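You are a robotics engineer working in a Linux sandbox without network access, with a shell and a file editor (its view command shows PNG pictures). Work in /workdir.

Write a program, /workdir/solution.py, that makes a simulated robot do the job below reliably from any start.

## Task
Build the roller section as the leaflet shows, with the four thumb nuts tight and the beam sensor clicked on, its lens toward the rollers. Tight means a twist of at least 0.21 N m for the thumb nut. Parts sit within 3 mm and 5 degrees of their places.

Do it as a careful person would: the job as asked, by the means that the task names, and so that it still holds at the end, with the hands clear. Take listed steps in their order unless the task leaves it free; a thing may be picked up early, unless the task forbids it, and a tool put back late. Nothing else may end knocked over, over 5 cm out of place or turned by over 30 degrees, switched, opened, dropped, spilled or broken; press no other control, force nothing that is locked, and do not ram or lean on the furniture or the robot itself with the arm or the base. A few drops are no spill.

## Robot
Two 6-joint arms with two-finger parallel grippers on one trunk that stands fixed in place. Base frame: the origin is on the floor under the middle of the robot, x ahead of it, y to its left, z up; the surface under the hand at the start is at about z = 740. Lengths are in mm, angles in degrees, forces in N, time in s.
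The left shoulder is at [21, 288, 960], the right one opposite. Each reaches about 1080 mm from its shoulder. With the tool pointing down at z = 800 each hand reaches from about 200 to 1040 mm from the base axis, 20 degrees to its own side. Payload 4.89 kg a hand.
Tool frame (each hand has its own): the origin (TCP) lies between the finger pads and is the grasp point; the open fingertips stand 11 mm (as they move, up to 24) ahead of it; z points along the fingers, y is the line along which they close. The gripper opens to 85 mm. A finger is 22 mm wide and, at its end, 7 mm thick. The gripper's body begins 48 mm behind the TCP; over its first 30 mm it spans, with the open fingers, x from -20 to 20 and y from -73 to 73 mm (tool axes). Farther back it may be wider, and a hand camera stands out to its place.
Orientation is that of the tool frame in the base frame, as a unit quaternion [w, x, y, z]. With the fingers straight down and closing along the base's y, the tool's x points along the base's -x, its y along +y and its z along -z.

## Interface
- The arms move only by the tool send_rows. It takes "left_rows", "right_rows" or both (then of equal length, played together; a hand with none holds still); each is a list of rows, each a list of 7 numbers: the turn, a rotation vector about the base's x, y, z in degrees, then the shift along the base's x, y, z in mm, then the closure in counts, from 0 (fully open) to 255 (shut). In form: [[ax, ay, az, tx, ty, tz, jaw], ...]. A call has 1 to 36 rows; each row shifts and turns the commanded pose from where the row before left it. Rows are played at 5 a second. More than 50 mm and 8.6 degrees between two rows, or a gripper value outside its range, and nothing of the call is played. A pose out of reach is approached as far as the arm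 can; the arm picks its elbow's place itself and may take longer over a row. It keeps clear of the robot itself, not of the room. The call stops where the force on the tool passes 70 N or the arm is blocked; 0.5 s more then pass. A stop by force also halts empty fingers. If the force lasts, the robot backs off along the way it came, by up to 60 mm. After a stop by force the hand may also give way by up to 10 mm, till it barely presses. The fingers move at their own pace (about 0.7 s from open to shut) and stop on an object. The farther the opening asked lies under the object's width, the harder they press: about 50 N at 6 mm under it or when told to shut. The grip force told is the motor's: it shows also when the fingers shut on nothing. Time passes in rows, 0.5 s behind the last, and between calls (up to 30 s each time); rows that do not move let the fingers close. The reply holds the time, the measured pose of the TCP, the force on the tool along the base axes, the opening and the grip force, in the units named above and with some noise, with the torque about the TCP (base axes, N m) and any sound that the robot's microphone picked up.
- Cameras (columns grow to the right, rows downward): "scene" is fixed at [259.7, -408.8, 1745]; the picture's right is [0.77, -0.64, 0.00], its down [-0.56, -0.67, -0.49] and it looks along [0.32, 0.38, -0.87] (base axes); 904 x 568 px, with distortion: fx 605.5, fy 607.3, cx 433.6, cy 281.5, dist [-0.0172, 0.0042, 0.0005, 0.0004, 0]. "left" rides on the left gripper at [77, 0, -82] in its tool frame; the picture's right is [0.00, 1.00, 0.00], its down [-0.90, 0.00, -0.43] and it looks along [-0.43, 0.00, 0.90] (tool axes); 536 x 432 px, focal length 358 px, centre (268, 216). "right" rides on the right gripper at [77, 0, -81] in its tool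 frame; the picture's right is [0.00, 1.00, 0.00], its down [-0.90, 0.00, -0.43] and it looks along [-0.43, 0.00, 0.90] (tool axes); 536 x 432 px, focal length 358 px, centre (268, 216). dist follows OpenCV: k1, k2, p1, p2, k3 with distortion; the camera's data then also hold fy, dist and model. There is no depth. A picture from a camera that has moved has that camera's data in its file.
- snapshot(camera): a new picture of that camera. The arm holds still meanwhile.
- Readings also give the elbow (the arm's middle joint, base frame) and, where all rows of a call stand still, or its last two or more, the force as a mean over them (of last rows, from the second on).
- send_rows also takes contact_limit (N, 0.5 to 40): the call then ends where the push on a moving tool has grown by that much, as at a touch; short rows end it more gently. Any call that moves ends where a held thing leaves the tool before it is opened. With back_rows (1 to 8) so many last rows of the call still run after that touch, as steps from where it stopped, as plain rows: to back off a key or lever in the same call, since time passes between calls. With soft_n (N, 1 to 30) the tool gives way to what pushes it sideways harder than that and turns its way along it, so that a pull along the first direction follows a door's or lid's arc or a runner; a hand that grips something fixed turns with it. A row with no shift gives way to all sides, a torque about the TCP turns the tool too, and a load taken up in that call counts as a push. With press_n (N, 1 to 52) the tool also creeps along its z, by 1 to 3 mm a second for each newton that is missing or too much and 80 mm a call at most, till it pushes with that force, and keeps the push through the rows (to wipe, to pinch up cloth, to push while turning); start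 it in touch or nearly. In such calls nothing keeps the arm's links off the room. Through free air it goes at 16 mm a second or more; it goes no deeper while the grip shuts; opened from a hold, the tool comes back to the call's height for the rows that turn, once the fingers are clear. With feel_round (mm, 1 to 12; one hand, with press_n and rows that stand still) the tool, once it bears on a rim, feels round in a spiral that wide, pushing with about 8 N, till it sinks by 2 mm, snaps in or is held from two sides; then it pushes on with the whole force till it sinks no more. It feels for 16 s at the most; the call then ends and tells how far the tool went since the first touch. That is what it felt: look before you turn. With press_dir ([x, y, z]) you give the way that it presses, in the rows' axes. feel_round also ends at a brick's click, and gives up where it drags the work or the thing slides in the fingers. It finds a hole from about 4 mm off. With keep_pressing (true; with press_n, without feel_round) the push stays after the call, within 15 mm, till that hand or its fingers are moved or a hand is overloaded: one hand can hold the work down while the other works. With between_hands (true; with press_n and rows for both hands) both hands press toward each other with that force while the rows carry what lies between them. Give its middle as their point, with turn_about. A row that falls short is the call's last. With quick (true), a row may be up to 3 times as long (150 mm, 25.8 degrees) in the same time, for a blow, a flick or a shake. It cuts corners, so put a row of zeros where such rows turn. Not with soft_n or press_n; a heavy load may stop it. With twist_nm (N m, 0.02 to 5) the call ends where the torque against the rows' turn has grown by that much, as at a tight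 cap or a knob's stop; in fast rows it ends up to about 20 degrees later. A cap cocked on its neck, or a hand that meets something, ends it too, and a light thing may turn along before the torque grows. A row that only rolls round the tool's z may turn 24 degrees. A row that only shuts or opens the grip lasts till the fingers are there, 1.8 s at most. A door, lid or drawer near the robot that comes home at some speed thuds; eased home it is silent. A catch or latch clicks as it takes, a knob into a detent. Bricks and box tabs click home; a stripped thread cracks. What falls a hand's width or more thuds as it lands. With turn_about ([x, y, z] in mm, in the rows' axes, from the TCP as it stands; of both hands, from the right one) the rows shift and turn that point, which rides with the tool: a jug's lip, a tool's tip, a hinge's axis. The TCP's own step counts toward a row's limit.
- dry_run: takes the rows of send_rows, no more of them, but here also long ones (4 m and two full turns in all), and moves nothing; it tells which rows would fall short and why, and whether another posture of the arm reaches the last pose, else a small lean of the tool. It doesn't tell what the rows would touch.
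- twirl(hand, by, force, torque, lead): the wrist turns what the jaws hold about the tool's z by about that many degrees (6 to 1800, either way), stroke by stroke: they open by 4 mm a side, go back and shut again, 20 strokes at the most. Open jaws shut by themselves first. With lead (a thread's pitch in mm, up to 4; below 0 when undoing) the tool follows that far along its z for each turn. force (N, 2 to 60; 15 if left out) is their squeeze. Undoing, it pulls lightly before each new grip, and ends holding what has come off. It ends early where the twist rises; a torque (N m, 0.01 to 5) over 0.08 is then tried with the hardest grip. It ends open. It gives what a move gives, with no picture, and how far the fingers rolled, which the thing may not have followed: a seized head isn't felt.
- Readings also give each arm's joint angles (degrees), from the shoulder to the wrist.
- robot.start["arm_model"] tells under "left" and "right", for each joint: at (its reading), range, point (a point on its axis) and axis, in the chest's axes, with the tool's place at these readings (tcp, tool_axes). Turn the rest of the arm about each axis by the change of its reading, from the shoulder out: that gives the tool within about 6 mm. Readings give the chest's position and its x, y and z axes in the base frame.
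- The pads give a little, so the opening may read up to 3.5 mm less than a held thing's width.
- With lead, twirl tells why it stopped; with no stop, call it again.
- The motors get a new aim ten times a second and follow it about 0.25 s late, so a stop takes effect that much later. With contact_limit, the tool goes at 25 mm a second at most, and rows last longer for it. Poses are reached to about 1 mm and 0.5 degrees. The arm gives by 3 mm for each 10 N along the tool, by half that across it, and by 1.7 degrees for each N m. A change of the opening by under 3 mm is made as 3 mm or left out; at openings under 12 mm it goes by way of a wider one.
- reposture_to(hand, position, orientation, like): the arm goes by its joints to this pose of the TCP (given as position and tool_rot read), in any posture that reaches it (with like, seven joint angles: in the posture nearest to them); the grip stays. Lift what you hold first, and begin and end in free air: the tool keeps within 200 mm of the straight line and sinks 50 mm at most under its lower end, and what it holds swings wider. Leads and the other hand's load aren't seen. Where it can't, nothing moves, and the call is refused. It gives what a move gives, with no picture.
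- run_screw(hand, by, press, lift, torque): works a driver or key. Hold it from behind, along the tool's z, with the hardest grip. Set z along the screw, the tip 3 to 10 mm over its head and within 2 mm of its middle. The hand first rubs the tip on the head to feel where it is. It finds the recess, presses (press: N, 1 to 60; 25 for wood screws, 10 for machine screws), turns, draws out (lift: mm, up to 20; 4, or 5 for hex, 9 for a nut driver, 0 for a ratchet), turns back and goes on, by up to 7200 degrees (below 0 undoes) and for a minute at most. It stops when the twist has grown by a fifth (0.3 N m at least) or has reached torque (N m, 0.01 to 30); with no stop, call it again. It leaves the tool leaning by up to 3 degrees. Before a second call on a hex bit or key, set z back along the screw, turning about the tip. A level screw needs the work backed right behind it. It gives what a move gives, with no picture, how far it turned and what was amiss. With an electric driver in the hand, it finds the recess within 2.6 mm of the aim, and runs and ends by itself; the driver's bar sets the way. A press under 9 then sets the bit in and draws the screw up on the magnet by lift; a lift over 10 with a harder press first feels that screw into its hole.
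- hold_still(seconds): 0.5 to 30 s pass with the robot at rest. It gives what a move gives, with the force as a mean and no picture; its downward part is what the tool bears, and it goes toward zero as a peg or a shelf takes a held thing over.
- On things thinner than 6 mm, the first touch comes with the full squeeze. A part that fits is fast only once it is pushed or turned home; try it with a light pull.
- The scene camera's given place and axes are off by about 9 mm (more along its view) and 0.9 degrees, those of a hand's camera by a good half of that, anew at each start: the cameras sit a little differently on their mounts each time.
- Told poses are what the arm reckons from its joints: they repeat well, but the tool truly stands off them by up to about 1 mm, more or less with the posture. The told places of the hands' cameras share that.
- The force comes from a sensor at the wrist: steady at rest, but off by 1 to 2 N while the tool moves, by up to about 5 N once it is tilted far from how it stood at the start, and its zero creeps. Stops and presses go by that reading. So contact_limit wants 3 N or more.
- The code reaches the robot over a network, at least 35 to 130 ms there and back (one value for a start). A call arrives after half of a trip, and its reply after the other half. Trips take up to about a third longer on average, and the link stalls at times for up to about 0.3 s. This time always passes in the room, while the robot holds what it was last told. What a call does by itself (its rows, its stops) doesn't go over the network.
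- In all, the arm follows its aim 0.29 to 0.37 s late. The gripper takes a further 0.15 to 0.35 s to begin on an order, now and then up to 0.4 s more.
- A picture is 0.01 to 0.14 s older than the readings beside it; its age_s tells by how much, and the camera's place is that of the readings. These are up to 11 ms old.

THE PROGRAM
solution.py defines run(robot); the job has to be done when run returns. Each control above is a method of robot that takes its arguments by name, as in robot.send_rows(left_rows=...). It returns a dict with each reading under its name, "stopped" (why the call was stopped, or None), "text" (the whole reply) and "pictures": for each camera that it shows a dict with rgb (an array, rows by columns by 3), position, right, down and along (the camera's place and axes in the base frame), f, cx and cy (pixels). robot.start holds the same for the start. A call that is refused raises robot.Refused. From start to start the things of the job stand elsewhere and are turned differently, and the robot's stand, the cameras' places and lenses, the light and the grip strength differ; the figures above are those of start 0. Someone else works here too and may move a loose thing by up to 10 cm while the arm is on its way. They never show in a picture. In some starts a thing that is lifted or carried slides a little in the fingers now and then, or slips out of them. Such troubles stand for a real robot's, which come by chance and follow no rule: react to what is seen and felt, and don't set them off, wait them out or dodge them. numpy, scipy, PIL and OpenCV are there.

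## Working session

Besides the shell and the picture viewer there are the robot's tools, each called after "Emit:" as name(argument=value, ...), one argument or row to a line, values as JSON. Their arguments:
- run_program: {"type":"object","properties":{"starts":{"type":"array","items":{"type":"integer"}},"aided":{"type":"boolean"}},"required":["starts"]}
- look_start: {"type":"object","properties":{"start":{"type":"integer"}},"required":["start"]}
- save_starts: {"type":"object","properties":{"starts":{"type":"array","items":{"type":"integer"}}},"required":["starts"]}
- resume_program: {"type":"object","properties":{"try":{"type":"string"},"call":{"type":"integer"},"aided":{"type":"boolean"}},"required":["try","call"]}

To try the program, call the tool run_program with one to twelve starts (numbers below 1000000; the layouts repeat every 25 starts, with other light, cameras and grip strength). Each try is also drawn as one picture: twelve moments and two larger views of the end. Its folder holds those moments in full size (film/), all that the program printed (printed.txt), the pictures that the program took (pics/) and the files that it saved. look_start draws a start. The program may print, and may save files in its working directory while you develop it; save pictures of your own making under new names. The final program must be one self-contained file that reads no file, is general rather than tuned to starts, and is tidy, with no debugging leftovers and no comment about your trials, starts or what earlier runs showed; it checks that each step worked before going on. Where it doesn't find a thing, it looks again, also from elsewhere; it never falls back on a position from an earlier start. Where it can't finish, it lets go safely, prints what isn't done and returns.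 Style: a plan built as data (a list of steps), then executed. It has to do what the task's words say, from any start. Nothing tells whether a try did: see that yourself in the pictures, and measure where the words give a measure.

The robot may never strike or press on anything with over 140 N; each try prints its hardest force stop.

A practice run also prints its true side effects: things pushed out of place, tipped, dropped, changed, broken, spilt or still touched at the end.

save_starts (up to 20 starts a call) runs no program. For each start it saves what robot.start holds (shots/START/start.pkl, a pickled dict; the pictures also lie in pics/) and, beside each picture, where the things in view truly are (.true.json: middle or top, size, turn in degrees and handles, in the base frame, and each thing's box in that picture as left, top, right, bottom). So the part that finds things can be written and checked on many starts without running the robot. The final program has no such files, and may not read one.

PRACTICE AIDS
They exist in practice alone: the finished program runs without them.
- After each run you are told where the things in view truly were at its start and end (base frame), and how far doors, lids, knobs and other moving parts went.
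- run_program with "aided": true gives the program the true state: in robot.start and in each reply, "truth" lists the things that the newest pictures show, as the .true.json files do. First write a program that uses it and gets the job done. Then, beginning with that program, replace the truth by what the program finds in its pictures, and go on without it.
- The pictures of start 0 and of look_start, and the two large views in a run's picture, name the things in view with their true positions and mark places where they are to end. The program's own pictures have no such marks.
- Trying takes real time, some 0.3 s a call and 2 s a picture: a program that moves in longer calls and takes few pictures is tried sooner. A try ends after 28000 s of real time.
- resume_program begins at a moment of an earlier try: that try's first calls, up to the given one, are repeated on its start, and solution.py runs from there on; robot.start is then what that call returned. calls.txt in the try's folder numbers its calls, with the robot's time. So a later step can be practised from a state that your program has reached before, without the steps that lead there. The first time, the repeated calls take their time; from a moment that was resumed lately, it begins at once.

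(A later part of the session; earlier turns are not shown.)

Emit:
run_program(
  starts=[0,1,2,3,4,5,6,7,8,9],
  aided=true,
)

```text
start 0: the program ran to its end; ended at 55 s after 35 calls; force stops 0; side effects: none; picture: runs/016_start0/film.png
truly, at the start (base frame, mm): roller frame middle [794.0, 9.0, 787.0], turned -87.0 degrees; lane roller middle [789.0, 322.0, 764.0], turned -95.0 degrees; lane roller middle [845.0, 317.0, 764.0], turned -95.0 degrees; lane roller middle [945.0, 363.0, 755.0], turned 53.0 degrees; lane roller middle [557.0, 217.0, 752.0], turned 92.0 degrees; lane roller middle [772.0, -299.0, 764.0], turned -89.0 degrees; brake roller middle [892.0, -289.0, 757.0], turned 3.0 degrees; lane roller middle [745.0, -436.0, 752.0], turned 5.0 degrees; lane roller middle [716.0, -300.0, 764.0], turned -89.0 degrees; keeper bar middle [648.0, 180.0, 744.0], turned -84.0 degrees; guide rail middle [510.0, 299.0, 754.0], turned -90.0 degrees; keeper bar middle [629.0, -179.0, 744.0], turned 96.0 degrees; guide rail middle [574.0, -138.0, 754.0], turned -92.0 degrees; end stop middle [967.0, -123.0, 768.0], turned -11.0 degrees; thumb nut middle [570.0, 439.0, 748.0], turned -86.0 degrees; thumb nut middle [531.0, -243.0, 748.0], turned 178.0 degrees
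truly, at the end (base frame, mm): roller frame middle [794.0, 9.0, 787.0], turned -87.0 degrees; lane roller middle [789.0, 322.0, 764.0], turned -95.0 degrees; lane roller middle [845.0, 317.0, 764.0], turned -95.0 degrees; lane roller middle [945.0, 363.0, 755.0], turned 53.0 degrees; lane roller middle [557.0, 217.0, 752.0], turned 92.0 degrees; lane roller middle [772.0, -299.0, 764.0], turned -89.0 degrees; brake roller middle [892.0, -289.0, 757.0], turned 3.0 degrees; lane roller middle [745.0, -436.0, 752.0], turned 5.0 degrees; lane roller middle [716.0, -300.0, 764.0], turned -89.0 degrees; keeper bar middle [648.0, 180.0, 744.0], turned -84.0 degrees; guide rail middle [510.0, 299.0, 754.0], turned -90.0 degrees; keeper bar middle [629.0, -179.0, 744.0], turned 96.0 degrees; guide rail middle [574.0, -138.0, 754.0], turned -92.0 degrees; end stop middle [967.0, -123.0, 768.0], turned -11.0 degrees; thumb nut middle [570.0, 439.0, 748.0], turned -86.0 degrees; thumb nut middle [756.0, 513.0, 748.0], turned 22.0 degrees

start 1: the program ran to its end; ended at 54 s after 35 calls; force stops 0; side effects: none; picture: runs/016_start1/film.png
truly, at the start (base frame, mm): roller frame middle [712.0, -35.0, 787.0], turned -87.0 degrees; lane roller middle [709.0, 311.0, 764.0], turned -93.0 degrees; lane roller middle [765.0, 307.0, 764.0], turned -93.0 degrees; lane roller middle [895.0, 340.0, 752.0], turned 101.0 degrees; lane roller middle [653.0, 314.0, 764.0], turned -93.0 degrees; lane roller middle [697.0, -345.0, 764.0], turned -90.0 degrees; brake roller middle [753.0, -345.0, 764.0], turned -90.0 degrees; lane roller middle [910.0, -332.0, 752.0], turned -55.0 degrees; lane roller middle [632.0, -501.0, 752.0], turned -27.0 degrees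; keeper bar middle [572.0, 184.0, 744.0], turned -89.0 degrees; guide rail middle [527.0, 135.0, 754.0], turned -92.0 degrees; keeper bar middle [570.0, -159.0, 744.0], turned -92.0 degrees; guide rail middle [486.0, -136.0, 754.0], turned -91.0 degrees; end stop middle [929.0, -58.0, 768.0], turned -178.0 degrees; thumb nut middle [563.0, 414.0, 748.0], turned 84.0 degrees; thumb nut middle [496.0, 350.0, 748.0], turned -125.0 degrees
truly, at the end (base frame, mm): roller frame middle [712.0, -35.0, 787.0], turned -87.0 degrees; lane roller middle [709.0, 311.0, 764.0], turned -93.0 degrees; lane roller middle [765.0, 307.0, 764.0], turned -93.0 degrees; lane roller middle [895.0, 340.0, 752.0], turned 101.0 degrees; lane roller middle [653.0, 314.0, 764.0], turned -93.0 degrees; lane roller middle [697.0, -345.0, 764.0], turned -90.0 degrees; brake roller middle [753.0, -345.0, 764.0], turned -90.0 degrees; lane roller middle [910.0, -332.0, 752.0], turned -55.0 degrees; lane roller middle [632.0, -501.0, 752.0], turned -27.0 degrees; keeper bar middle [572.0, 184.0, 744.0], turned -89.0 degrees; guide rail middle [527.0, 135.0, 754.0], turned -92.0 degrees; keeper bar middle [570.0, -159.0, 744.0], turned -92.0 degrees; guide rail middle [486.0, -136.0, 754.0], turned -91.0 degrees; end stop middle [929.0, -58.0, 768.0], turned -178.0 degrees; thumb nut middle [563.0, 414.0, 748.0], turned 84.0 degrees; thumb nut middle [496.0, 350.0, 748.0], turned -125.0 degrees

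start 2: the program ran to its end; ended at 50 s after 35 calls; force stops 0; side effects: none; picture: runs/016_start2/film.png
truly, at the start (base frame, mm): roller frame middle [765.0, 85.0, 787.0], turned -90.0 degrees; lane roller middle [917.0, 432.0, 752.0], turned 100.0 degrees; lane roller middle [711.0, 531.0, 752.0], turned 170.0 degrees; lane roller middle [855.0, 395.0, 764.0], turned -88.0 degrees; lane roller middle [639.0, 104.0, 759.0], turned -87.0 degrees; lane roller middle [811.0, -224.0, 764.0], turned -94.0 degrees; brake roller middle [867.0, -228.0, 764.0], turned -94.0 degrees; lane roller middle [1011.0, -230.0, 752.0], turned -116.0 degrees; lane roller middle [755.0, -220.0, 764.0], turned -94.0 degrees; keeper bar middle [628.0, 282.0, 744.0], turned -89.0 degrees; guide rail middle [560.0, 270.0, 754.0], turned 100.0 degrees; keeper bar middle [623.0, -175.0, 744.0], turned -91.0 degrees; guide rail middle [535.0, -67.0, 754.0], turned 81.0 degrees; end stop middle [976.0, 77.0, 768.0], turned 175.0 degrees; thumb nut middle [557.0, 558.0, 748.0], turned 17.0 degrees; thumb nut middle [574.0, 471.0, 748.0], turned -63.0 degrees
truly, at the end (base frame, mm): roller frame middle [765.0, 85.0, 787.0], turned -90.0 degrees; lane roller middle [917.0, 432.0, 752.0], turned 100.0 degrees; lane roller middle [711.0, 531.0, 752.0], turned 170.0 degrees; lane roller middle [855.0, 395.0, 764.0], turned -88.0 degrees; lane roller middle [639.0, 104.0, 759.0], turned -87.0 degrees; lane roller middle [811.0, -224.0, 764.0], turned -94.0 degrees; brake roller middle [867.0, -228.0, 764.0], turned -94.0 degrees; lane roller middle [1011.0, -230.0, 752.0], turned -116.0 degrees; lane roller middle [755.0, -220.0, 764.0], turned -94.0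 degrees; keeper bar middle [628.0, 282.0, 744.0], turned -89.0 degrees; guide rail middle [560.0, 270.0, 754.0], turned 100.0 degrees; keeper bar middle [623.0, -175.0, 744.0], turned -91.0 degrees; guide rail middle [535.0, -67.0, 754.0], turned 81.0 degrees; end stop middle [976.0, 77.0, 768.0], turned 175.0 degrees; thumb nut middle [557.0, 558.0, 748.0], turned 17.0 degrees; thumb nut middle [574.0, 471.0, 748.0], turned -63.0 degrees

start 3: the program ran to its end; ended at 53 s after 35 calls; force stops 0; side effects: none; picture: runs/016_start3/film.png
truly, at the start (base frame, mm): roller frame middle [763.0, 58.0, 787.0], turned -88.0 degrees; lane roller middle [740.0, 368.0, 764.0], turned -83.0 degrees; lane roller middle [795.0, 375.0, 764.0], turned -83.0 degrees; lane roller middle [960.0, 385.0, 752.0], turned 67.0 degrees; lane roller middle [755.0, 539.0, 752.0], turned -20.0 degrees; lane roller middle [753.0, -321.0, 757.0], turned -11.0 degrees; brake roller middle [977.0, -145.0, 752.0], turned 80.0 degrees; lane roller middle [895.0, -278.0, 764.0], turned -88.0 degrees; lane roller middle [547.0, -141.0, 752.0], turned -90.0 degrees; keeper bar middle [616.0, 298.0, 744.0], turned -93.0 degrees; guide rail middle [570.0, 255.0, 754.0], turned -90.0 degrees; keeper bar middle [631.0, -105.0, 744.0], turned -90.0 degrees; guide rail middle [527.0, -15.0, 754.0], turned -91.0 degrees; end stop middle [931.0, 117.0, 768.0], turned -173.0 degrees; thumb nut middle [525.0, 403.0, 748.0], turned 117.0 degrees; thumb nut middle [604.0, 563.0, 748.0], turned -165.0 degrees
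truly, at the end (base frame, mm): roller frame middle [763.0, 58.0, 787.0], turned -88.0 degrees; lane roller middle [740.0, 368.0, 764.0], turned -83.0 degrees; lane roller middle [795.0, 375.0, 764.0], turned -83.0 degrees; lane roller middle [960.0, 385.0, 752.0], turned 67.0 degrees; lane roller middle [755.0, 539.0, 752.0], turned -20.0 degrees; lane roller middle [753.0, -321.0, 757.0], turned -11.0 degrees; brake roller middle [977.0, -145.0, 752.0], turned 80.0 degrees; lane roller middle [895.0, -278.0, 764.0], turned -88.0 degrees; lane roller middle [547.0, -141.0, 752.0], turned -90.0 degrees; keeper bar middle [616.0, 298.0, 744.0], turned -93.0 degrees; guide rail middle [570.0, 255.0, 754.0], turned -90.0 degrees; keeper bar middle [631.0, -105.0, 744.0], turned -90.0 degrees; guide rail middle [527.0, -15.0, 754.0], turned -91.0 degrees; end stop middle [931.0, 117.0, 768.0], turned -173.0 degrees; thumb nut middle [525.0, 403.0, 748.0], turned 117.0 degrees; thumb nut middle [604.0, 563.0, 748.0], turned -165.0 degrees

start 4: the program ran to its end; ended at 52 s after 35 calls; force stops 0; side effects: none; picture: runs/016_start4/film.png
truly, at the start (base frame, mm): roller frame middle [749.0, -91.0, 787.0], turned -97.0 degrees; lane roller middle [690.0, 227.0, 764.0], turned -88.0 degrees; lane roller middle [594.0, 367.0, 752.0], turned -178.0 degrees; lane roller middle [898.0, 243.0, 752.0], turned -55.0 degrees; lane roller middle [634.0, 226.0, 764.0], turned -88.0 degrees; lane roller middle [693.0, -420.0, 764.0], turned -89.0 degrees; brake roller middle [749.0, -419.0, 764.0], turned -89.0 degrees; lane roller middle [875.0, -414.0, 755.0], turned 168.0 degrees; lane roller middle [548.0, -282.0, 760.0], turned 94.0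 degrees; keeper bar middle [561.0, 80.0, 744.0], turned -88.0 degrees; guide rail middle [483.0, 117.0, 754.0], turned -89.0 degrees; keeper bar middle [556.0, -297.0, 744.0], turned -84.0 degrees; guide rail middle [478.0, -260.0, 754.0], turned 97.0 degrees; end stop middle [934.0, -261.0, 768.0], turned 165.0 degrees; thumb nut middle [633.0, 418.0, 748.0], turned 89.0 degrees; thumb nut middle [535.0, 284.0, 748.0], turned -82.0 degrees
truly, at the end (base frame, mm): roller frame middle [749.0, -91.0, 787.0], turned -97.0 degrees; lane roller middle [898.0, 243.0, 752.0], turned -55.0 degrees; lane roller middle [693.0, -420.0, 764.0], turned -89.0 degrees; brake roller middle [749.0, -419.0, 764.0], turned -89.0 degrees; lane roller middle [875.0, -414.0, 755.0], turned 168.0 degrees; lane roller middle [548.0, -282.0, 760.0], turned 94.0 degrees; keeper bar middle [561.0, 80.0, 744.0], turned -88.0 degrees; keeper bar middle [556.0, -297.0, 744.0], turned -84.0 degrees; guide rail middle [478.0, -260.0, 754.0], turned 97.0 degrees; end stop middle [934.0, -261.0, 768.0], turned 165.0 degrees; thumb nut middle [633.0, 418.0, 748.0], turned 89.0 degrees; thumb nut middle [607.0, -640.0, 748.0], turned -165.0 degrees; thumb nut middle [682.0, -556.0, 748.0], turned 155.0 degrees; beam sensor middle [938.0, -2.0, 751.0], turned 0.0 degrees; roller holder middle [721.0, -419.0, 754.0], turned -89.0 degrees

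start 5: the program ran to its end; ended at 53 s after 35 calls; force stops 0; side effects: none; picture: runs/016_start5/film.png
truly, at the start (base frame, mm): roller frame middle [788.0, 68.0, 787.0], turned -88.0 degrees; lane roller middle [859.0, 407.0, 764.0], turned -96.0 degrees; lane roller middle [915.0, 401.0, 764.0], turned -96.0 degrees; lane roller middle [1040.0, 462.0, 755.0], turned 8.0 degrees; lane roller middle [581.0, 390.0, 752.0], turned 92.0 degrees; lane roller middle [764.0, -281.0, 764.0], turned -93.0 degrees; brake roller middle [630.0, -367.0, 752.0], turned -99.0 degrees; lane roller middle [876.0, -287.0, 764.0], turned -93.0 degrees; lane roller middle [575.0, -88.0, 752.0], turned -92.0 degrees; keeper bar middle [631.0, 238.0, 744.0], turned -91.0 degrees; guide rail middle [556.0, 289.0, 754.0], turned -90.0 degrees; keeper bar middle [627.0, -102.0, 744.0], turned -86.0 degrees; guide rail middle [555.0, -74.0, 754.0], turned -92.0 degrees; end stop middle [937.0, -222.0, 768.0], turned 4.0 degrees; thumb nut middle [619.0, 542.0, 748.0], turned 141.0 degrees; thumb nut middle [741.0, 554.0, 748.0], turned 78.0 degrees
truly, at the end (base frame, mm): roller frame middle [788.0, 68.0, 787.0], turned -88.0 degrees; lane roller middle [859.0, 407.0, 764.0], turned -96.0 degrees; lane roller middle [915.0, 401.0, 764.0], turned -96.0 degrees; lane roller middle [1040.0, 462.0, 755.0], turned 8.0 degrees; lane roller middle [581.0, 390.0, 752.0], turned 92.0 degrees; lane roller middle [764.0, -281.0, 764.0], turned -93.0 degrees; brake roller middle [630.0, -367.0, 752.0], turned -99.0 degrees; lane roller middle [876.0, -287.0, 764.0], turned -93.0 degrees; lane roller middle [575.0, -88.0, 752.0], turned -92.0 degrees;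 keeper bar middle [631.0, 238.0, 744.0], turned -91.0 degrees; guide rail middle [556.0, 289.0, 754.0], turned -90.0 degrees; keeper bar middle [627.0, -102.0, 744.0], turned -86.0 degrees; guide rail middle [555.0, -74.0, 754.0], turned -92.0 degrees; end stop middle [937.0, -222.0, 768.0], turned 4.0 degrees; thumb nut middle [619.0, 542.0, 748.0], turned 141.0 degrees; thumb nut middle [741.0, 554.0, 748.0], turned 78.0 degrees

start 6: the program ran to its end; ended at 52 s after 35 calls; force stops 0; side effects: none; picture: runs/016_start6/film.png
truly, at the start (base frame, mm): roller frame middle [791.0, 38.0, 787.0], turned -84.0 degrees; lane roller middle [747.0, 345.0, 764.0], turned -90.0 degrees; lane roller middle [803.0, 345.0, 764.0], turned -90.0 degrees; lane roller middle [918.0, 377.0, 752.0], turned 80.0 degrees; lane roller middle [707.0, 487.0, 752.0], turned -179.0 degrees; lane roller middle [624.0, -425.0, 752.0], turned -11.0 degrees; brake roller middle [747.0, -296.0, 764.0], turned 90.0 degrees; lane roller middle [859.0, -295.0, 764.0], turned -90.0 degrees; lane roller middle [644.0, -266.0, 760.0], turned 83.0 degrees; keeper bar middle [531.0, 87.0, 744.0], turned -88.0 degrees; guide rail middle [590.0, 219.0, 754.0], turned -94.0 degrees; keeper bar middle [639.0, -218.0, 744.0], turned -89.0 degrees; guide rail middle [569.0, -168.0, 754.0], turned -91.0 degrees; end stop middle [962.0, 34.0, 768.0], turned 3.0 degrees; thumb nut middle [602.0, 429.0, 748.0], turned -141.0 degrees; thumb nut middle [626.0, 544.0, 748.0], turned 74.0 degrees
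truly, at the end (base frame, mm): roller frame middle [791.0, 38.0, 787.0], turned -84.0 degrees; lane roller middle [747.0, 345.0, 764.0], turned -90.0 degrees; lane roller middle [803.0, 345.0, 764.0], turned -90.0 degrees; lane roller middle [918.0, 377.0, 752.0], turned 80.0 degrees; lane roller middle [707.0, 487.0, 752.0], turned -179.0 degrees; lane roller middle [624.0, -425.0, 752.0], turned -11.0 degrees; brake roller middle [747.0, -296.0, 764.0], turned 90.0 degrees; lane roller middle [859.0, -295.0, 764.0], turned -90.0 degrees; lane roller middle [644.0, -266.0, 760.0], turned 83.0 degrees; keeper bar middle [531.0, 87.0, 744.0], turned -88.0 degrees; guide rail middle [590.0, 219.0, 754.0], turned -94.0 degrees; keeper bar middle [639.0, -218.0, 744.0], turned -89.0 degrees; guide rail middle [569.0, -168.0, 754.0], turned -91.0 degrees; end stop middle [962.0, 34.0, 768.0], turned 3.0 degrees; thumb nut middle [602.0, 429.0, 748.0], turned -141.0 degrees; thumb nut middle [626.0, 544.0, 748.0], turned 74.0 degrees

start 7: the program ran to its end; ended at 52 s after 35 calls; force stops 0; side effects: none; picture: runs/016_start7/film.png
truly, at the start (base frame, mm): roller frame middle [864.0, 21.0, 787.0], turned -85.0 degrees; lane roller middle [849.0, 331.0, 764.0], turned -92.0 degrees; lane roller middle [1053.0, 363.0, 752.0], turned -93.0 degrees; lane roller middle [961.0, 328.0, 764.0], turned -92.0 degrees; lane roller middle [793.0, 332.0, 764.0], turned -92.0 degrees; lane roller middle [890.0, -305.0, 764.0], turned -85.0 degrees; brake roller middle [945.0, -300.0, 764.0], turned -85.0 degrees; lane roller middle [1086.0, -325.0, 752.0], turned -37.0 degrees; lane roller middle [682.0, -243.0, 752.0], turned -88.0 degrees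; keeper bar middle [714.0, 221.0, 744.0], turned -90.0 degrees; guide rail middle [681.0, 250.0, 754.0], turned -91.0 degrees; keeper bar middle [730.0, -155.0, 744.0], turned -90.0 degrees; guide rail middle [633.0, -174.0, 754.0], turned 88.0 degrees; end stop middle [1049.0, -32.0, 768.0], turned -150.0 degrees; thumb nut middle [918.0, 511.0, 748.0], turned -108.0 degrees; thumb nut middle [739.0, 501.0, 748.0], turned 124.0 degrees
truly, at the end (base frame, mm): roller frame middle [864.0, 21.0, 787.0], turned -85.0 degrees; lane roller middle [849.0, 331.0, 764.0], turned -92.0 degrees; lane roller middle [1053.0, 363.0, 752.0], turned -93.0 degrees; lane roller middle [961.0, 328.0, 764.0], turned -92.0 degrees; lane roller middle [793.0, 332.0, 764.0], turned -92.0 degrees; lane roller middle [890.0, -305.0, 764.0], turned -85.0 degrees; brake roller middle [945.0, -300.0, 764.0], turned -85.0 degrees; lane roller middle [1086.0, -325.0, 752.0], turned -37.0 degrees; lane roller middle [682.0, -243.0, 752.0], turned -88.0 degrees; keeper bar middle [714.0, 221.0, 744.0], turned -90.0 degrees; guide rail middle [681.0, 250.0, 754.0], turned -91.0 degrees; keeper bar middle [730.0, -155.0, 744.0], turned -90.0 degrees; guide rail middle [633.0, -174.0, 754.0], turned 88.0 degrees; end stop middle [1049.0, -32.0, 768.0], turned -150.0 degrees; thumb nut middle [918.0, 511.0, 748.0], turned -108.0 degrees; thumb nut middle [739.0, 501.0, 748.0], turned 124.0 degrees

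start 8: the program ran to its end; ended at 53 s after 35 calls; force stops 0; side effects: none; picture: runs/016_start8/film.png
truly, at the start (base frame, mm): roller frame middle [776.0, 39.0, 787.0], turned -91.0 degrees; lane roller middle [747.0, 345.0, 764.0], turned -90.0 degrees; lane roller middle [803.0, 345.0, 764.0], turned -90.0 degrees; lane roller middle [934.0, 356.0, 755.0], turned 6.0 degrees; lane roller middle [737.0, 492.0, 752.0], turned -2.0 degrees; lane roller middle [755.0, -289.0, 764.0], turned -90.0 degrees; brake roller middle [811.0, -289.0, 764.0], turned -90.0 degrees; lane roller middle [980.0, -265.0, 752.0], turned 100.0 degrees; lane roller middle [658.0, -77.0, 752.0], turned -84.0 degrees; keeper bar middle [628.0, 198.0, 744.0], turned 88.0 degrees; guide rail middle [578.0, 190.0, 754.0], turned -90.0 degrees; keeper bar middle [620.0, -201.0, 744.0], turned -91.0 degrees; guide rail middle [570.0, -155.0, 754.0], turned -90.0 degrees; end stop middle [919.0, -44.0, 768.0], turned -2.0 degrees; thumb nut middle [616.0, 414.0, 748.0], turned 20.0 degrees; thumb nut middle [534.0, 169.0, 748.0], turned 167.0 degrees
truly, at the end (base frame, mm): roller frame middle [776.0, 39.0, 787.0], turned -91.0 degrees; lane roller middle [747.0, 345.0, 764.0], turned -90.0 degrees; lane roller middle [803.0, 345.0, 764.0], turned -90.0 degrees; lane roller middle [934.0, 356.0, 755.0], turned 6.0 degrees; lane roller middle [737.0, 492.0, 752.0], turned -2.0 degrees; lane roller middle [755.0, -289.0, 764.0], turned -90.0 degrees; brake roller middle [811.0, -289.0, 764.0], turned -90.0 degrees; lane roller middle [980.0, -265.0, 752.0], turned 100.0 degrees; lane roller middle [658.0, -77.0, 752.0], turned -84.0 degrees; keeper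 bar middle [628.0, 198.0, 744.0], turned 88.0 degrees; guide rail middle [578.0, 190.0, 754.0], turned -90.0 degrees; keeper bar middle [620.0, -201.0, 744.0], turned -91.0 degrees; guide rail middle [570.0, -155.0, 754.0], turned -90.0 degrees; end stop middle [919.0, -44.0, 768.0], turned -2.0 degrees; thumb nut middle [534.0, 169.0, 748.0], turned 167.0 degrees; thumb nut middle [522.0, -232.0, 748.0], turned 94.0 degrees

start 9: the program ran to its end; ended at 51 s after 35 calls; force stops 0; side effects: none; picture: runs/016_start9/film.png
truly, at the start (base frame, mm): roller frame middle [765.0, 34.0, 787.0], turned -91.0 degrees; lane roller middle [960.0, 343.0, 752.0], turned -68.0 degrees; lane roller middle [803.0, 345.0, 764.0], turned -90.0 degrees; lane roller middle [708.0, 350.0, 757.0], turned 119.0 degrees; lane roller middle [762.0, 481.0, 752.0], turned -167.0 degrees; lane roller middle [747.0, -295.0, 764.0], turned -90.0 degrees; brake roller middle [803.0, -295.0, 764.0], turned -90.0 degrees; lane roller middle [859.0, -295.0, 764.0], turned -90.0 degrees; lane roller middle [691.0, -295.0, 764.0], turned -90.0 degrees; keeper bar middle [630.0, 230.0, 744.0], turned -90.0 degrees; guide rail middle [547.0, 198.0, 754.0], turned -86.0 degrees; keeper bar middle [620.0, -145.0, 744.0], turned -92.0 degrees; guide rail middle [549.0, -160.0, 754.0], turned -84.0 degrees; end stop middle [961.0, -207.0, 768.0], turned -17.0 degrees; thumb nut middle [596.0, 491.0, 748.0], turned 148.0 degrees; thumb nut middle [542.0, 439.0, 748.0], turned 31.0 degrees
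truly, at the end (base frame, mm): roller frame middle [765.0, 34.0, 787.0], turned -91.0 degrees; lane roller middle [960.0, 343.0, 752.0], turned -68.0 degrees; lane roller middle [803.0, 345.0, 764.0], turned -90.0 degrees; lane roller middle [708.0, 350.0, 757.0], turned 119.0 degrees; lane roller middle [762.0, 481.0, 752.0], turned -167.0 degrees; lane roller middle [747.0, -295.0, 764.0], turned -90.0 degrees; brake roller middle [803.0, -295.0, 764.0], turned -90.0 degrees; lane roller middle [859.0, -295.0, 764.0], turned -90.0 degrees; lane roller middle [691.0, -295.0, 764.0], turned -90.0 degrees; keeper bar middle [630.0, 230.0, 744.0], turned -90.0 degrees; guide rail middle [547.0, 198.0, 754.0], turned -86.0 degrees; keeper bar middle [620.0, -145.0, 744.0], turned -92.0 degrees; guide rail middle [549.0, -160.0, 754.0], turned -84.0 degrees; end stop middle [961.0, -207.0, 768.0], turned -17.0 degrees; thumb nut middle [596.0, 491.0, 748.0], turned 148.0 degrees; thumb nut middle [542.0, 439.0, 748.0], turned 31.0 degrees
```

Emit:
run_program(
  starts=[10,11,12,13,14,15,16,17,18,19],
  aided=true,
)

```text
start 10: the program ran to its end; ended at 53 s after 35 calls; force stops 0; side effects: none; picture: runs/017_start10/film.png
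truly, at the start (base frame, mm): roller frame middle [725.0, -25.0, 787.0], turned -90.0 degrees; lane roller middle [693.0, 296.0, 764.0], turned -88.0 degrees; lane roller middle [749.0, 298.0, 764.0], turned -88.0 degrees; lane roller middle [867.0, 328.0, 755.0], turned -177.0 degrees; lane roller middle [637.0, 294.0, 764.0], turned -88.0 degrees; lane roller middle [620.0, -199.0, 752.0], turned -90.0 degrees; brake roller middle [759.0, -333.0, 764.0], turned -91.0 degrees; lane roller middle [889.0, -315.0, 755.0], turned -30.0 degrees; lane roller middle [647.0, -332.0, 764.0], turned -91.0 degrees; keeper bar middle [576.0, 152.0, 744.0], turned -93.0 degrees; guide rail middle [498.0, 163.0, 754.0], turned -97.0 degrees; keeper bar middle [591.0, -228.0, 744.0], turned -86.0 degrees; guide rail middle [511.0, -183.0, 754.0], turned -78.0 degrees; end stop middle [876.0, -98.0, 768.0], turned 2.0 degrees; thumb nut middle [804.0, 456.0, 748.0], turned 57.0 degrees; thumb nut middle [570.0, 400.0, 748.0], turned -9.0 degrees
truly, at the end (base frame, mm): roller frame middle [725.0, -25.0, 787.0], turned -90.0 degrees; lane roller middle [693.0, 296.0, 764.0], turned -88.0 degrees; lane roller middle [749.0, 298.0, 764.0], turned -88.0 degrees; lane roller middle [867.0, 328.0, 755.0], turned -177.0 degrees; lane roller middle [637.0, 294.0, 764.0], turned -88.0 degrees; lane roller middle [620.0, -199.0, 752.0], turned -90.0 degrees; brake roller middle [759.0, -333.0, 764.0], turned -91.0 degrees; lane roller middle [889.0, -315.0, 755.0], turned -30.0 degrees; lane roller middle [647.0, -332.0, 764.0], turned -91.0 degrees; keeper bar middle [576.0, 152.0, 744.0], turned -93.0 degrees; guide rail middle [498.0, 163.0, 754.0], turned -97.0 degrees; keeper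 bar middle [591.0, -228.0, 744.0], turned -86.0 degrees; guide rail middle [511.0, -183.0, 754.0], turned -78.0 degrees; end stop middle [876.0, -98.0, 768.0], turned 2.0 degrees; thumb nut middle [804.0, 456.0, 748.0], turned 57.0 degrees; thumb nut middle [570.0, 400.0, 748.0], turned -9.0 degrees

start 11: the program ran to its end; ended at 53 s after 35 calls; force stops 0; side effects: none; picture: runs/017_start11/film.png
truly, at the start (base frame, mm): roller frame middle [852.0, -38.0, 787.0], turned -86.0 degrees; lane roller middle [979.0, 310.0, 752.0], turned -81.0 degrees; lane roller middle [856.0, 279.0, 764.0], turned -93.0 degrees; lane roller middle [912.0, 276.0, 764.0], turned -93.0 degrees; lane roller middle [713.0, 296.0, 752.0], turned 88.0 degrees; lane roller middle [989.0, -402.0, 752.0], turned 72.0 degrees; brake roller middle [797.0, -484.0, 752.0], turned 7.0 degrees; lane roller middle [777.0, -397.0, 757.0], turned 6.0 degrees; lane roller middle [667.0, -210.0, 760.0], turned 88.0 degrees; keeper bar middle [665.0, 174.0, 744.0], turned -90.0 degrees; guide rail middle [618.0, 150.0, 754.0], turned -95.0 degrees; keeper bar middle [673.0, -189.0, 744.0], turned -87.0 degrees; guide rail middle [585.0, -231.0, 754.0], turned -91.0 degrees; end stop middle [1027.0, -78.0, 768.0], turned -176.0 degrees; thumb nut middle [630.0, 372.0, 748.0], turned 66.0 degrees; thumb nut middle [662.0, 476.0, 748.0], turned -59.0 degrees
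truly, at the end (base frame, mm): roller frame middle [852.0, -38.0, 787.0], turned -86.0 degrees; lane roller middle [979.0, 310.0, 752.0], turned -81.0 degrees; lane roller middle [856.0, 279.0, 764.0], turned -93.0 degrees; lane roller middle [912.0, 276.0, 764.0], turned -93.0 degrees; lane roller middle [713.0, 296.0, 752.0], turned 88.0 degrees; lane roller middle [989.0, -402.0, 752.0], turned 72.0 degrees; brake roller middle [797.0, -484.0, 752.0], turned 7.0 degrees; lane roller middle [777.0, -397.0, 757.0], turned 6.0 degrees; lane roller middle [667.0, -210.0, 760.0], turned 88.0 degrees; keeper bar middle [665.0, 174.0, 744.0], turned -90.0 degrees; guide rail middle [618.0, 150.0, 754.0], turned -95.0 degrees; keeper bar middle [673.0, -189.0, 744.0], turned -87.0 degrees; guide rail middle [585.0, -231.0, 754.0], turned -91.0 degrees; end stop middle [1027.0, -78.0, 768.0], turned -176.0 degrees; thumb nut middle [630.0, 372.0, 748.0], turned 66.0 degrees; thumb nut middle [662.0, 476.0, 748.0], turned -59.0 degrees

start 12: the program ran to its end; ended at 51 s after 35 calls; force stops 0; side effects: none; picture: runs/017_start12/film.png
truly, at the start (base frame, mm): roller frame middle [725.0, 25.0, 787.0], turned -90.0 degrees; lane roller middle [593.0, 293.0, 759.0], turned 15.0 degrees; lane roller middle [753.0, 345.0, 764.0], turned -90.0 degrees; lane roller middle [890.0, 401.0, 755.0], turned 4.0 degrees; lane roller middle [895.0, 147.0, 752.0], turned 87.0 degrees; lane roller middle [697.0, -295.0, 764.0], turned -90.0 degrees; brake roller middle [691.0, -432.0, 752.0], turned 14.0 degrees; lane roller middle [867.0, -370.0, 752.0], turned -81.0 degrees; lane roller middle [611.0, -185.0, 752.0], turned -88.0 degrees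; keeper bar middle [531.0, 219.0, 744.0], turned -96.0 degrees; guide rail middle [467.0, 176.0, 754.0], turned 93.0 degrees; keeper bar middle [569.0, -132.0, 744.0], turned -88.0 degrees; guide rail middle [521.0, -141.0, 754.0], turned -86.0 degrees; end stop middle [881.0, -54.0, 768.0], turned 3.0 degrees; thumb nut middle [622.0, 542.0, 748.0], turned -106.0 degrees; thumb nut middle [488.0, 410.0, 748.0], turned -172.0 degrees
truly, at the end (base frame, mm): roller frame middle [725.0, 25.0, 787.0], turned -90.0 degrees; lane roller middle [593.0, 293.0, 759.0], turned 15.0 degrees; lane roller middle [753.0, 345.0, 764.0], turned -90.0 degrees; lane roller middle [890.0, 401.0, 755.0], turned 4.0 degrees; lane roller middle [895.0, 147.0, 752.0], turned 87.0 degrees; lane roller middle [697.0, -295.0, 764.0], turned -90.0 degrees; brake roller middle [691.0, -432.0, 752.0], turned 14.0 degrees; lane roller middle [867.0, -370.0, 752.0], turned -81.0 degrees; lane roller middle [611.0, -185.0, 752.0], turned -88.0 degrees; keeper bar middle [531.0, 219.0, 744.0], turned -96.0 degrees; guide rail middle [467.0, 176.0, 754.0], turned 93.0 degrees; keeper bar middle [569.0, -132.0, 744.0], turned -88.0 degrees; guide rail middle [521.0, -141.0, 754.0], turned -86.0 degrees; end stop middle [881.0, -54.0, 768.0], turned 3.0 degrees; thumb nut middle [622.0, 542.0, 748.0], turned -106.0 degrees; thumb nut middle [488.0, 410.0, 748.0], turned -172.0 degrees

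start 13: the program ran to its end; ended at 48 s after 35 calls; force stops 0; side effects: none; picture: runs/017_start13/film.png
truly, at the start (base frame, mm): roller frame middle [714.0, 12.0, 787.0], turned -95.0 degrees; lane roller middle [702.0, 332.0, 764.0], turned -85.0 degrees; lane roller middle [758.0, 337.0, 764.0], turned -85.0 degrees; lane roller middle [814.0, 342.0, 764.0], turned -85.0 degrees; lane roller middle [646.0, 327.0, 764.0], turned -85.0 degrees; lane roller middle [760.0, -291.0, 764.0], turned -90.0 degrees; brake roller middle [816.0, -291.0, 764.0], turned -90.0 degrees; lane roller middle [954.0, -288.0, 752.0], turned -35.0 degrees; lane roller middle [480.0, -238.0, 752.0], turned 90.0 degrees; keeper bar middle [571.0, 203.0, 744.0], turned -89.0 degrees; guide rail middle [512.0, 258.0, 754.0], turned 84.0 degrees; keeper bar middle [578.0, -167.0, 744.0], turned -90.0 degrees; guide rail middle [530.0, -211.0, 754.0], turned -89.0 degrees; end stop middle [890.0, 64.0, 768.0], turned 7.0 degrees; thumb nut middle [480.0, 532.0, 748.0], turned -153.0 degrees; thumb nut middle [586.0, 498.0, 748.0], turned -20.0 degrees
truly, at the end (base frame, mm): roller frame middle [714.0, 12.0, 787.0], turned -95.0 degrees; lane roller middle [702.0, 332.0, 764.0], turned -85.0 degrees; lane roller middle [758.0, 337.0, 764.0], turned -85.0 degrees; lane roller middle [814.0, 342.0, 764.0], turned -85.0 degrees; lane roller middle [646.0, 327.0, 764.0], turned -85.0 degrees; lane roller middle [760.0, -291.0, 764.0], turned -90.0 degrees; brake roller middle [816.0, -291.0, 764.0], turned -90.0 degrees; lane roller middle [954.0, -288.0, 752.0], turned -35.0 degrees; lane roller middle [480.0, -238.0, 752.0], turned 90.0 degrees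; keeper bar middle [571.0, 203.0, 744.0], turned -89.0 degrees; guide rail middle [512.0, 258.0, 754.0], turned 84.0 degrees; keeper bar middle [578.0, -167.0, 744.0], turned -90.0 degrees; guide rail middle [530.0, -211.0, 754.0], turned -89.0 degrees; end stop middle [890.0, 64.0, 768.0], turned 7.0 degrees; thumb nut middle [480.0, 532.0, 748.0], turned -153.0 degrees; thumb nut middle [586.0, 498.0, 748.0], turned -20.0 degrees

start 14: the program ran to its end; ended at 50 s after 35 calls; force stops 0; side effects: none; picture: runs/017_start14/film.png
truly, at the start (base frame, mm): roller frame middle [780.0, 22.0, 787.0], turned -94.0 degrees; lane roller middle [733.0, 344.0, 764.0], turned -89.0 degrees; lane roller middle [789.0, 345.0, 764.0], turned -89.0 degrees; lane roller middle [845.0, 346.0, 764.0], turned -89.0 degrees; lane roller middle [927.0, 398.0, 752.0], turned 109.0 degrees; lane roller middle [738.0, -289.0, 764.0], turned -88.0 degrees; brake roller middle [794.0, -287.0, 764.0], turned -88.0 degrees; lane roller middle [709.0, -427.0, 752.0], turned -3.0 degrees; lane roller middle [587.0, -165.0, 752.0], turned -89.0 degrees; keeper bar middle [607.0, 240.0, 744.0], turned -89.0 degrees; guide rail middle [570.0, 205.0, 754.0], turned -90.0 degrees; keeper bar middle [624.0, -159.0, 744.0], turned -86.0 degrees; guide rail middle [564.0, -155.0, 754.0], turned -89.0 degrees; end stop middle [941.0, -199.0, 768.0], turned -12.0 degrees; thumb nut middle [523.0, 279.0, 748.0], turned 33.0 degrees; thumb nut middle [672.0, 519.0, 748.0], turned -117.0 degrees
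truly, at the end (base frame, mm): roller frame middle [780.0, 22.0, 787.0], turned -94.0 degrees; lane roller middle [733.0, 344.0, 764.0], turned -89.0 degrees; lane roller middle [789.0, 345.0, 764.0], turned -89.0 degrees; lane roller middle [845.0, 346.0, 764.0], turned -89.0 degrees; lane roller middle [927.0, 398.0, 752.0], turned 109.0 degrees; lane roller middle [738.0, -289.0, 764.0], turned -88.0 degrees; brake roller middle [794.0, -287.0, 764.0], turned -88.0 degrees; lane roller middle [709.0, -427.0, 752.0], turned -3.0 degrees; lane roller middle [587.0, -165.0, 752.0], turned -89.0 degrees; keeper bar middle [607.0, 240.0, 744.0], turned -89.0 degrees; guide rail middle [570.0, 205.0, 754.0], turned -90.0 degrees; keeper bar middle [624.0, -159.0, 744.0], turned -86.0 degrees; guide rail middle [564.0, -155.0, 754.0], turned -89.0 degrees; end stop middle [941.0, -199.0, 768.0], turned -12.0 degrees; thumb nut middle [523.0, 279.0, 748.0], turned 33.0 degrees; thumb nut middle [672.0, 519.0, 748.0], turned -117.0 degrees

start 15: the program ran to its end; ended at 53 s after 35 calls; force stops 0; side effects: none; picture: runs/017_start15/film.png
truly, at the start (base frame, mm): roller frame middle [840.0, 31.0, 787.0], turned -96.0 degrees; lane roller middle [776.0, 371.0, 764.0], turned -90.0 degrees; lane roller middle [1010.0, 110.0, 752.0], turned -95.0 degrees; lane roller middle [994.0, 354.0, 752.0], turned -55.0 degrees; lane roller middle [720.0, 371.0, 764.0], turned -90.0 degrees; lane roller middle [731.0, -270.0, 759.0], turned 16.0 degrees; brake roller middle [983.0, -311.0, 752.0], turned -111.0 degrees; lane roller middle [909.0, -295.0, 764.0], turned -90.0 degrees; lane roller middle [650.0, -99.0, 753.0], turned -81.0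 degrees; keeper bar middle [660.0, 214.0, 744.0], turned -91.0 degrees; guide rail middle [612.0, 242.0, 754.0], turned -90.0 degrees; keeper bar middle [690.0, -176.0, 744.0], turned -91.0 degrees; guide rail middle [598.0, -145.0, 754.0], turned -89.0 degrees; end stop middle [975.0, -85.0, 768.0], turned 0.0 degrees; thumb nut middle [567.0, 202.0, 748.0], turned -158.0 degrees; thumb nut middle [676.0, 494.0, 748.0], turned 19.0 degrees
truly, at the end (base frame, mm): roller frame middle [840.0, 31.0, 787.0], turned -96.0 degrees; lane roller middle [776.0, 371.0, 764.0], turned -90.0 degrees; lane roller middle [1010.0, 110.0, 752.0], turned -95.0 degrees; lane roller middle [994.0, 354.0, 752.0], turned -55.0 degrees; lane roller middle [720.0, 371.0, 764.0], turned -90.0 degrees; lane roller middle [731.0, -270.0, 759.0], turned 16.0 degrees; brake roller middle [983.0, -311.0, 752.0], turned -111.0 degrees; lane roller middle [909.0, -295.0, 764.0], turned -90.0 degrees; lane roller middle [650.0, -99.0, 753.0], turned -81.0 degrees; keeper bar middle [660.0, 214.0, 744.0], turned -91.0 degrees; guide rail middle [612.0, 242.0, 754.0], turned -90.0 degrees; keeper bar middle [690.0, -176.0, 744.0], turned -91.0 degrees; guide rail middle [598.0, -145.0, 754.0], turned -89.0 degrees; end stop middle [975.0, -85.0, 768.0], turned 0.0 degrees; thumb nut middle [676.0, 494.0, 748.0], turned 19.0 degrees; thumb nut middle [692.0, -429.0, 748.0], turned -179.0 degrees

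start 16: the program ran to its end; ended at 54 s after 35 calls; force stops 0; side effects: none; picture: runs/017_start16/film.png
truly, at the start (base frame, mm): roller frame middle [880.0, 79.0, 787.0], turned -89.0 degrees; lane roller middle [864.0, 451.0, 764.0], turned -100.0 degrees; lane roller middle [920.0, 442.0, 764.0], turned -100.0 degrees; lane roller middle [1044.0, 374.0, 755.0], turned -28.0 degrees; lane roller middle [742.0, 375.0, 752.0], turned -97.0 degrees; lane roller middle [847.0, -245.0, 764.0], turned -90.0 degrees; brake roller middle [1037.0, -279.0, 752.0], turned 68.0 degrees; lane roller middle [959.0, -245.0, 764.0], turned -90.0 degrees; lane roller middle [736.0, -225.0, 760.0], turned -71.0 degrees; keeper bar middle [701.0, 163.0, 744.0], turned 90.0 degrees; guide rail middle [657.0, 310.0, 754.0], turned -86.0 degrees; keeper bar middle [741.0, -138.0, 744.0], turned -93.0 degrees; guide rail middle [670.0, -105.0, 754.0], turned -90.0 degrees; end stop middle [1048.0, 22.0, 768.0], turned 152.0 degrees; thumb nut middle [646.0, 582.0, 748.0], turned 66.0 degrees; thumb nut middle [722.0, 525.0, 748.0], turned -48.0 degrees
truly, at the end (base frame, mm): roller frame middle [880.0, 79.0, 787.0], turned -89.0 degrees; lane roller middle [864.0, 451.0, 764.0], turned -100.0 degrees; lane roller middle [920.0, 442.0, 764.0], turned -100.0 degrees; lane roller middle [1044.0, 374.0, 755.0], turned -28.0 degrees; lane roller middle [742.0, 375.0, 752.0], turned -97.0 degrees; lane roller middle [847.0, -245.0, 764.0], turned -90.0 degrees; brake roller middle [1037.0, -279.0, 752.0], turned 68.0 degrees; lane roller middle [959.0, -245.0, 764.0], turned -90.0 degrees; lane roller middle [736.0, -225.0, 760.0], turned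 -71.0 degrees; keeper bar middle [701.0, 163.0, 744.0], turned 90.0 degrees; guide rail middle [657.0, 310.0, 754.0], turned -86.0 degrees; keeper bar middle [741.0, -138.0, 744.0], turned -93.0 degrees; guide rail middle [670.0, -105.0, 754.0], turned -90.0 degrees; end stop middle [1048.0, 22.0, 768.0], turned 152.0 degrees; thumb nut middle [646.0, 582.0, 748.0], turned 66.0 degrees; thumb nut middle [722.0, 525.0, 748.0], turned -48.0 degrees

start 17: the program ran to its end; ended at 50 s after 35 calls; force stops 0; side effects: none; picture: runs/017_start17/film.png
truly, at the start (base frame, mm): roller frame middle [774.0, 41.0, 787.0], turned -90.0 degrees; lane roller middle [632.0, 268.0, 760.0], turned 103.0 degrees; lane roller middle [821.0, 382.0, 764.0], turned -89.0 degrees; lane roller middle [911.0, 406.0, 755.0], turned -114.0 degrees; lane roller middle [709.0, 379.0, 764.0], turned -89.0 degrees; lane roller middle [580.0, -224.0, 752.0], turned 98.0 degrees; brake roller middle [899.0, -288.0, 764.0], turned -92.0 degrees; lane roller middle [1046.0, -285.0, 752.0], turned 40.0 degrees; lane roller middle [521.0, -446.0, 752.0], turned -89.0 degrees; keeper bar middle [631.0, 227.0, 744.0], turned -92.0 degrees; guide rail middle [541.0, 192.0, 754.0], turned -85.0 degrees; keeper bar middle [633.0, -142.0, 744.0], turned -87.0 degrees; guide rail middle [550.0, -144.0, 754.0], turned -88.0 degrees; end stop middle [976.0, -77.0, 768.0], turned 5.0 degrees; thumb nut middle [540.0, 443.0, 748.0], turned 5.0 degrees; thumb nut middle [592.0, 430.0, 748.0], turned -158.0 degrees
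truly, at the end (base frame, mm): roller frame middle [774.0, 41.0, 787.0], turned -90.0 degrees; lane roller middle [632.0, 268.0, 760.0], turned 103.0 degrees; lane roller middle [821.0, 382.0, 764.0], turned -89.0 degrees; lane roller middle [911.0, 406.0, 755.0], turned -114.0 degrees; lane roller middle [709.0, 379.0, 764.0], turned -89.0 degrees; lane roller middle [580.0, -224.0, 752.0], turned 98.0 degrees; brake roller middle [899.0, -288.0, 764.0], turned -92.0 degrees; lane roller middle [1046.0, -285.0, 752.0], turned 40.0 degrees; lane roller middle [521.0, -446.0, 752.0], turned -89.0 degrees; keeper bar middle [631.0, 227.0, 744.0], turned -92.0 degrees; guide rail middle [541.0, 192.0, 754.0], turned -85.0 degrees; keeper bar middle [633.0, -142.0, 744.0], turned -87.0 degrees; guide rail middle [550.0, -144.0, 754.0], turned -88.0 degrees; end stop middle [976.0, -77.0, 768.0], turned 5.0 degrees; thumb nut middle [540.0, 443.0, 748.0], turned 5.0 degrees; thumb nut middle [592.0, 430.0, 748.0], turned -158.0 degrees

start 18: the program ran to its end; ended at 52 s after 35 calls; force stops 0; side effects: none; picture: runs/017_start18/film.png
truly, at the start (base frame, mm): roller frame middle [830.0, -27.0, 787.0], turned -90.0 degrees; lane roller middle [689.0, 179.0, 752.0], turned -86.0 degrees; lane roller middle [853.0, 295.0, 764.0], turned -90.0 degrees; lane roller middle [909.0, 295.0, 764.0], turned -90.0 degrees; lane roller middle [692.0, 441.0, 752.0], turned -14.0 degrees; lane roller middle [776.0, -332.0, 764.0], turned -89.0 degrees; brake roller middle [832.0, -331.0, 764.0], turned -89.0 degrees; lane roller middle [960.0, -89.0, 752.0], turned -86.0 degrees; lane roller middle [691.0, -384.0, 756.0], turned 69.0 degrees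; keeper bar middle [571.0, 128.0, 744.0], turned 93.0 degrees; guide rail middle [640.0, 217.0, 754.0], turned -91.0 degrees; keeper bar middle [672.0, -222.0, 744.0], turned -89.0 degrees; guide rail middle [620.0, -205.0, 754.0], turned -90.0 degrees; end stop middle [1006.0, -367.0, 768.0], turned -169.0 degrees; thumb nut middle [586.0, 347.0, 748.0], turned -33.0 degrees; thumb nut middle [817.0, 425.0, 748.0], turned -175.0 degrees
truly, at the end (base frame, mm): roller frame middle [830.0, -27.0, 787.0], turned -90.0 degrees; lane roller middle [689.0, 179.0, 752.0], turned -86.0 degrees; lane roller middle [853.0, 295.0, 764.0], turned -90.0 degrees; lane roller middle [909.0, 295.0, 764.0], turned -90.0 degrees; lane roller middle [692.0, 441.0, 752.0], turned -14.0 degrees; lane roller middle [776.0, -332.0, 764.0], turned -89.0 degrees; brake roller middle [832.0, -331.0, 764.0], turned -89.0 degrees; lane roller middle [960.0, -89.0, 752.0], turned -86.0 degrees; lane roller middle [691.0, -384.0, 756.0], turned 69.0 degrees; keeper bar middle [571.0, 128.0, 744.0], turned 93.0 degrees; guide rail middle [640.0, 217.0, 754.0], turned -91.0 degrees; keeper bar middle [672.0, -222.0, 744.0], turned -89.0 degrees; guide rail middle [620.0, -205.0, 754.0], turned -90.0 degrees; end stop middle [1006.0, -367.0, 768.0], turned -169.0 degrees; thumb nut middle [586.0, 347.0, 748.0], turned -33.0 degrees; thumb nut middle [817.0, 425.0, 748.0], turned -175.0 degrees

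start 19: the program ran to its end; ended at 50 s after 35 calls; force stops 0; side effects: none; picture: runs/017_start19/film.png
truly, at the start (base frame, mm): roller frame middle [822.0, 132.0, 787.0], turned -90.0 degrees; lane roller middle [955.0, 502.0, 752.0], turned 85.0 degrees; lane roller middle [665.0, 592.0, 752.0], turned -92.0 degrees; lane roller middle [909.0, 445.0, 764.0], turned -90.0 degrees; lane roller middle [708.0, 310.0, 752.0], turned 87.0 degrees; lane roller middle [803.0, -213.0, 764.0], turned -108.0 degrees; brake roller middle [857.0, -230.0, 764.0], turned -108.0 degrees; lane roller middle [952.0, -252.0, 755.0], turned -138.0 degrees; lane roller middle [750.0, -195.0, 764.0], turned -108.0 degrees; keeper bar middle [665.0, 290.0, 744.0], turned -91.0 degrees; guide rail middle [593.0, 292.0, 754.0], turned -87.0 degrees; keeper bar middle [680.0, -55.0, 744.0], turned -90.0 degrees; guide rail middle [646.0, -78.0, 754.0], turned 91.0 degrees; end stop middle [986.0, 81.0, 768.0], turned 16.0 degrees; thumb nut middle [617.0, 515.0, 748.0], turned 176.0 degrees; thumb nut middle [788.0, 578.0, 748.0], turned 71.0 degrees
truly, at the end (base frame, mm): roller frame middle [822.0, 132.0, 787.0], turned -90.0 degrees; lane roller middle [955.0, 502.0, 752.0], turned 85.0 degrees; lane roller middle [665.0, 592.0, 752.0], turned -92.0 degrees; lane roller middle [909.0, 445.0, 764.0], turned -90.0 degrees; lane roller middle [708.0, 310.0, 752.0], turned 87.0 degrees; lane roller middle [803.0, -213.0, 764.0], turned -108.0 degrees; brake roller middle [857.0, -230.0, 764.0], turned -108.0 degrees; lane roller middle [952.0, -252.0, 755.0], turned -138.0 degrees; lane roller middle [750.0, -195.0, 764.0], turned -108.0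 degrees; keeper bar middle [665.0, 290.0, 744.0], turned -91.0 degrees; guide rail middle [593.0, 292.0, 754.0], turned -87.0 degrees; keeper bar middle [680.0, -55.0, 744.0], turned -90.0 degrees; guide rail middle [646.0, -78.0, 754.0], turned 91.0 degrees; end stop middle [986.0, 81.0, 768.0], turned 16.0 degrees; thumb nut middle [617.0, 515.0, 748.0], turned 176.0 degrees; thumb nut middle [788.0, 578.0, 748.0], turned 71.0 degrees
```

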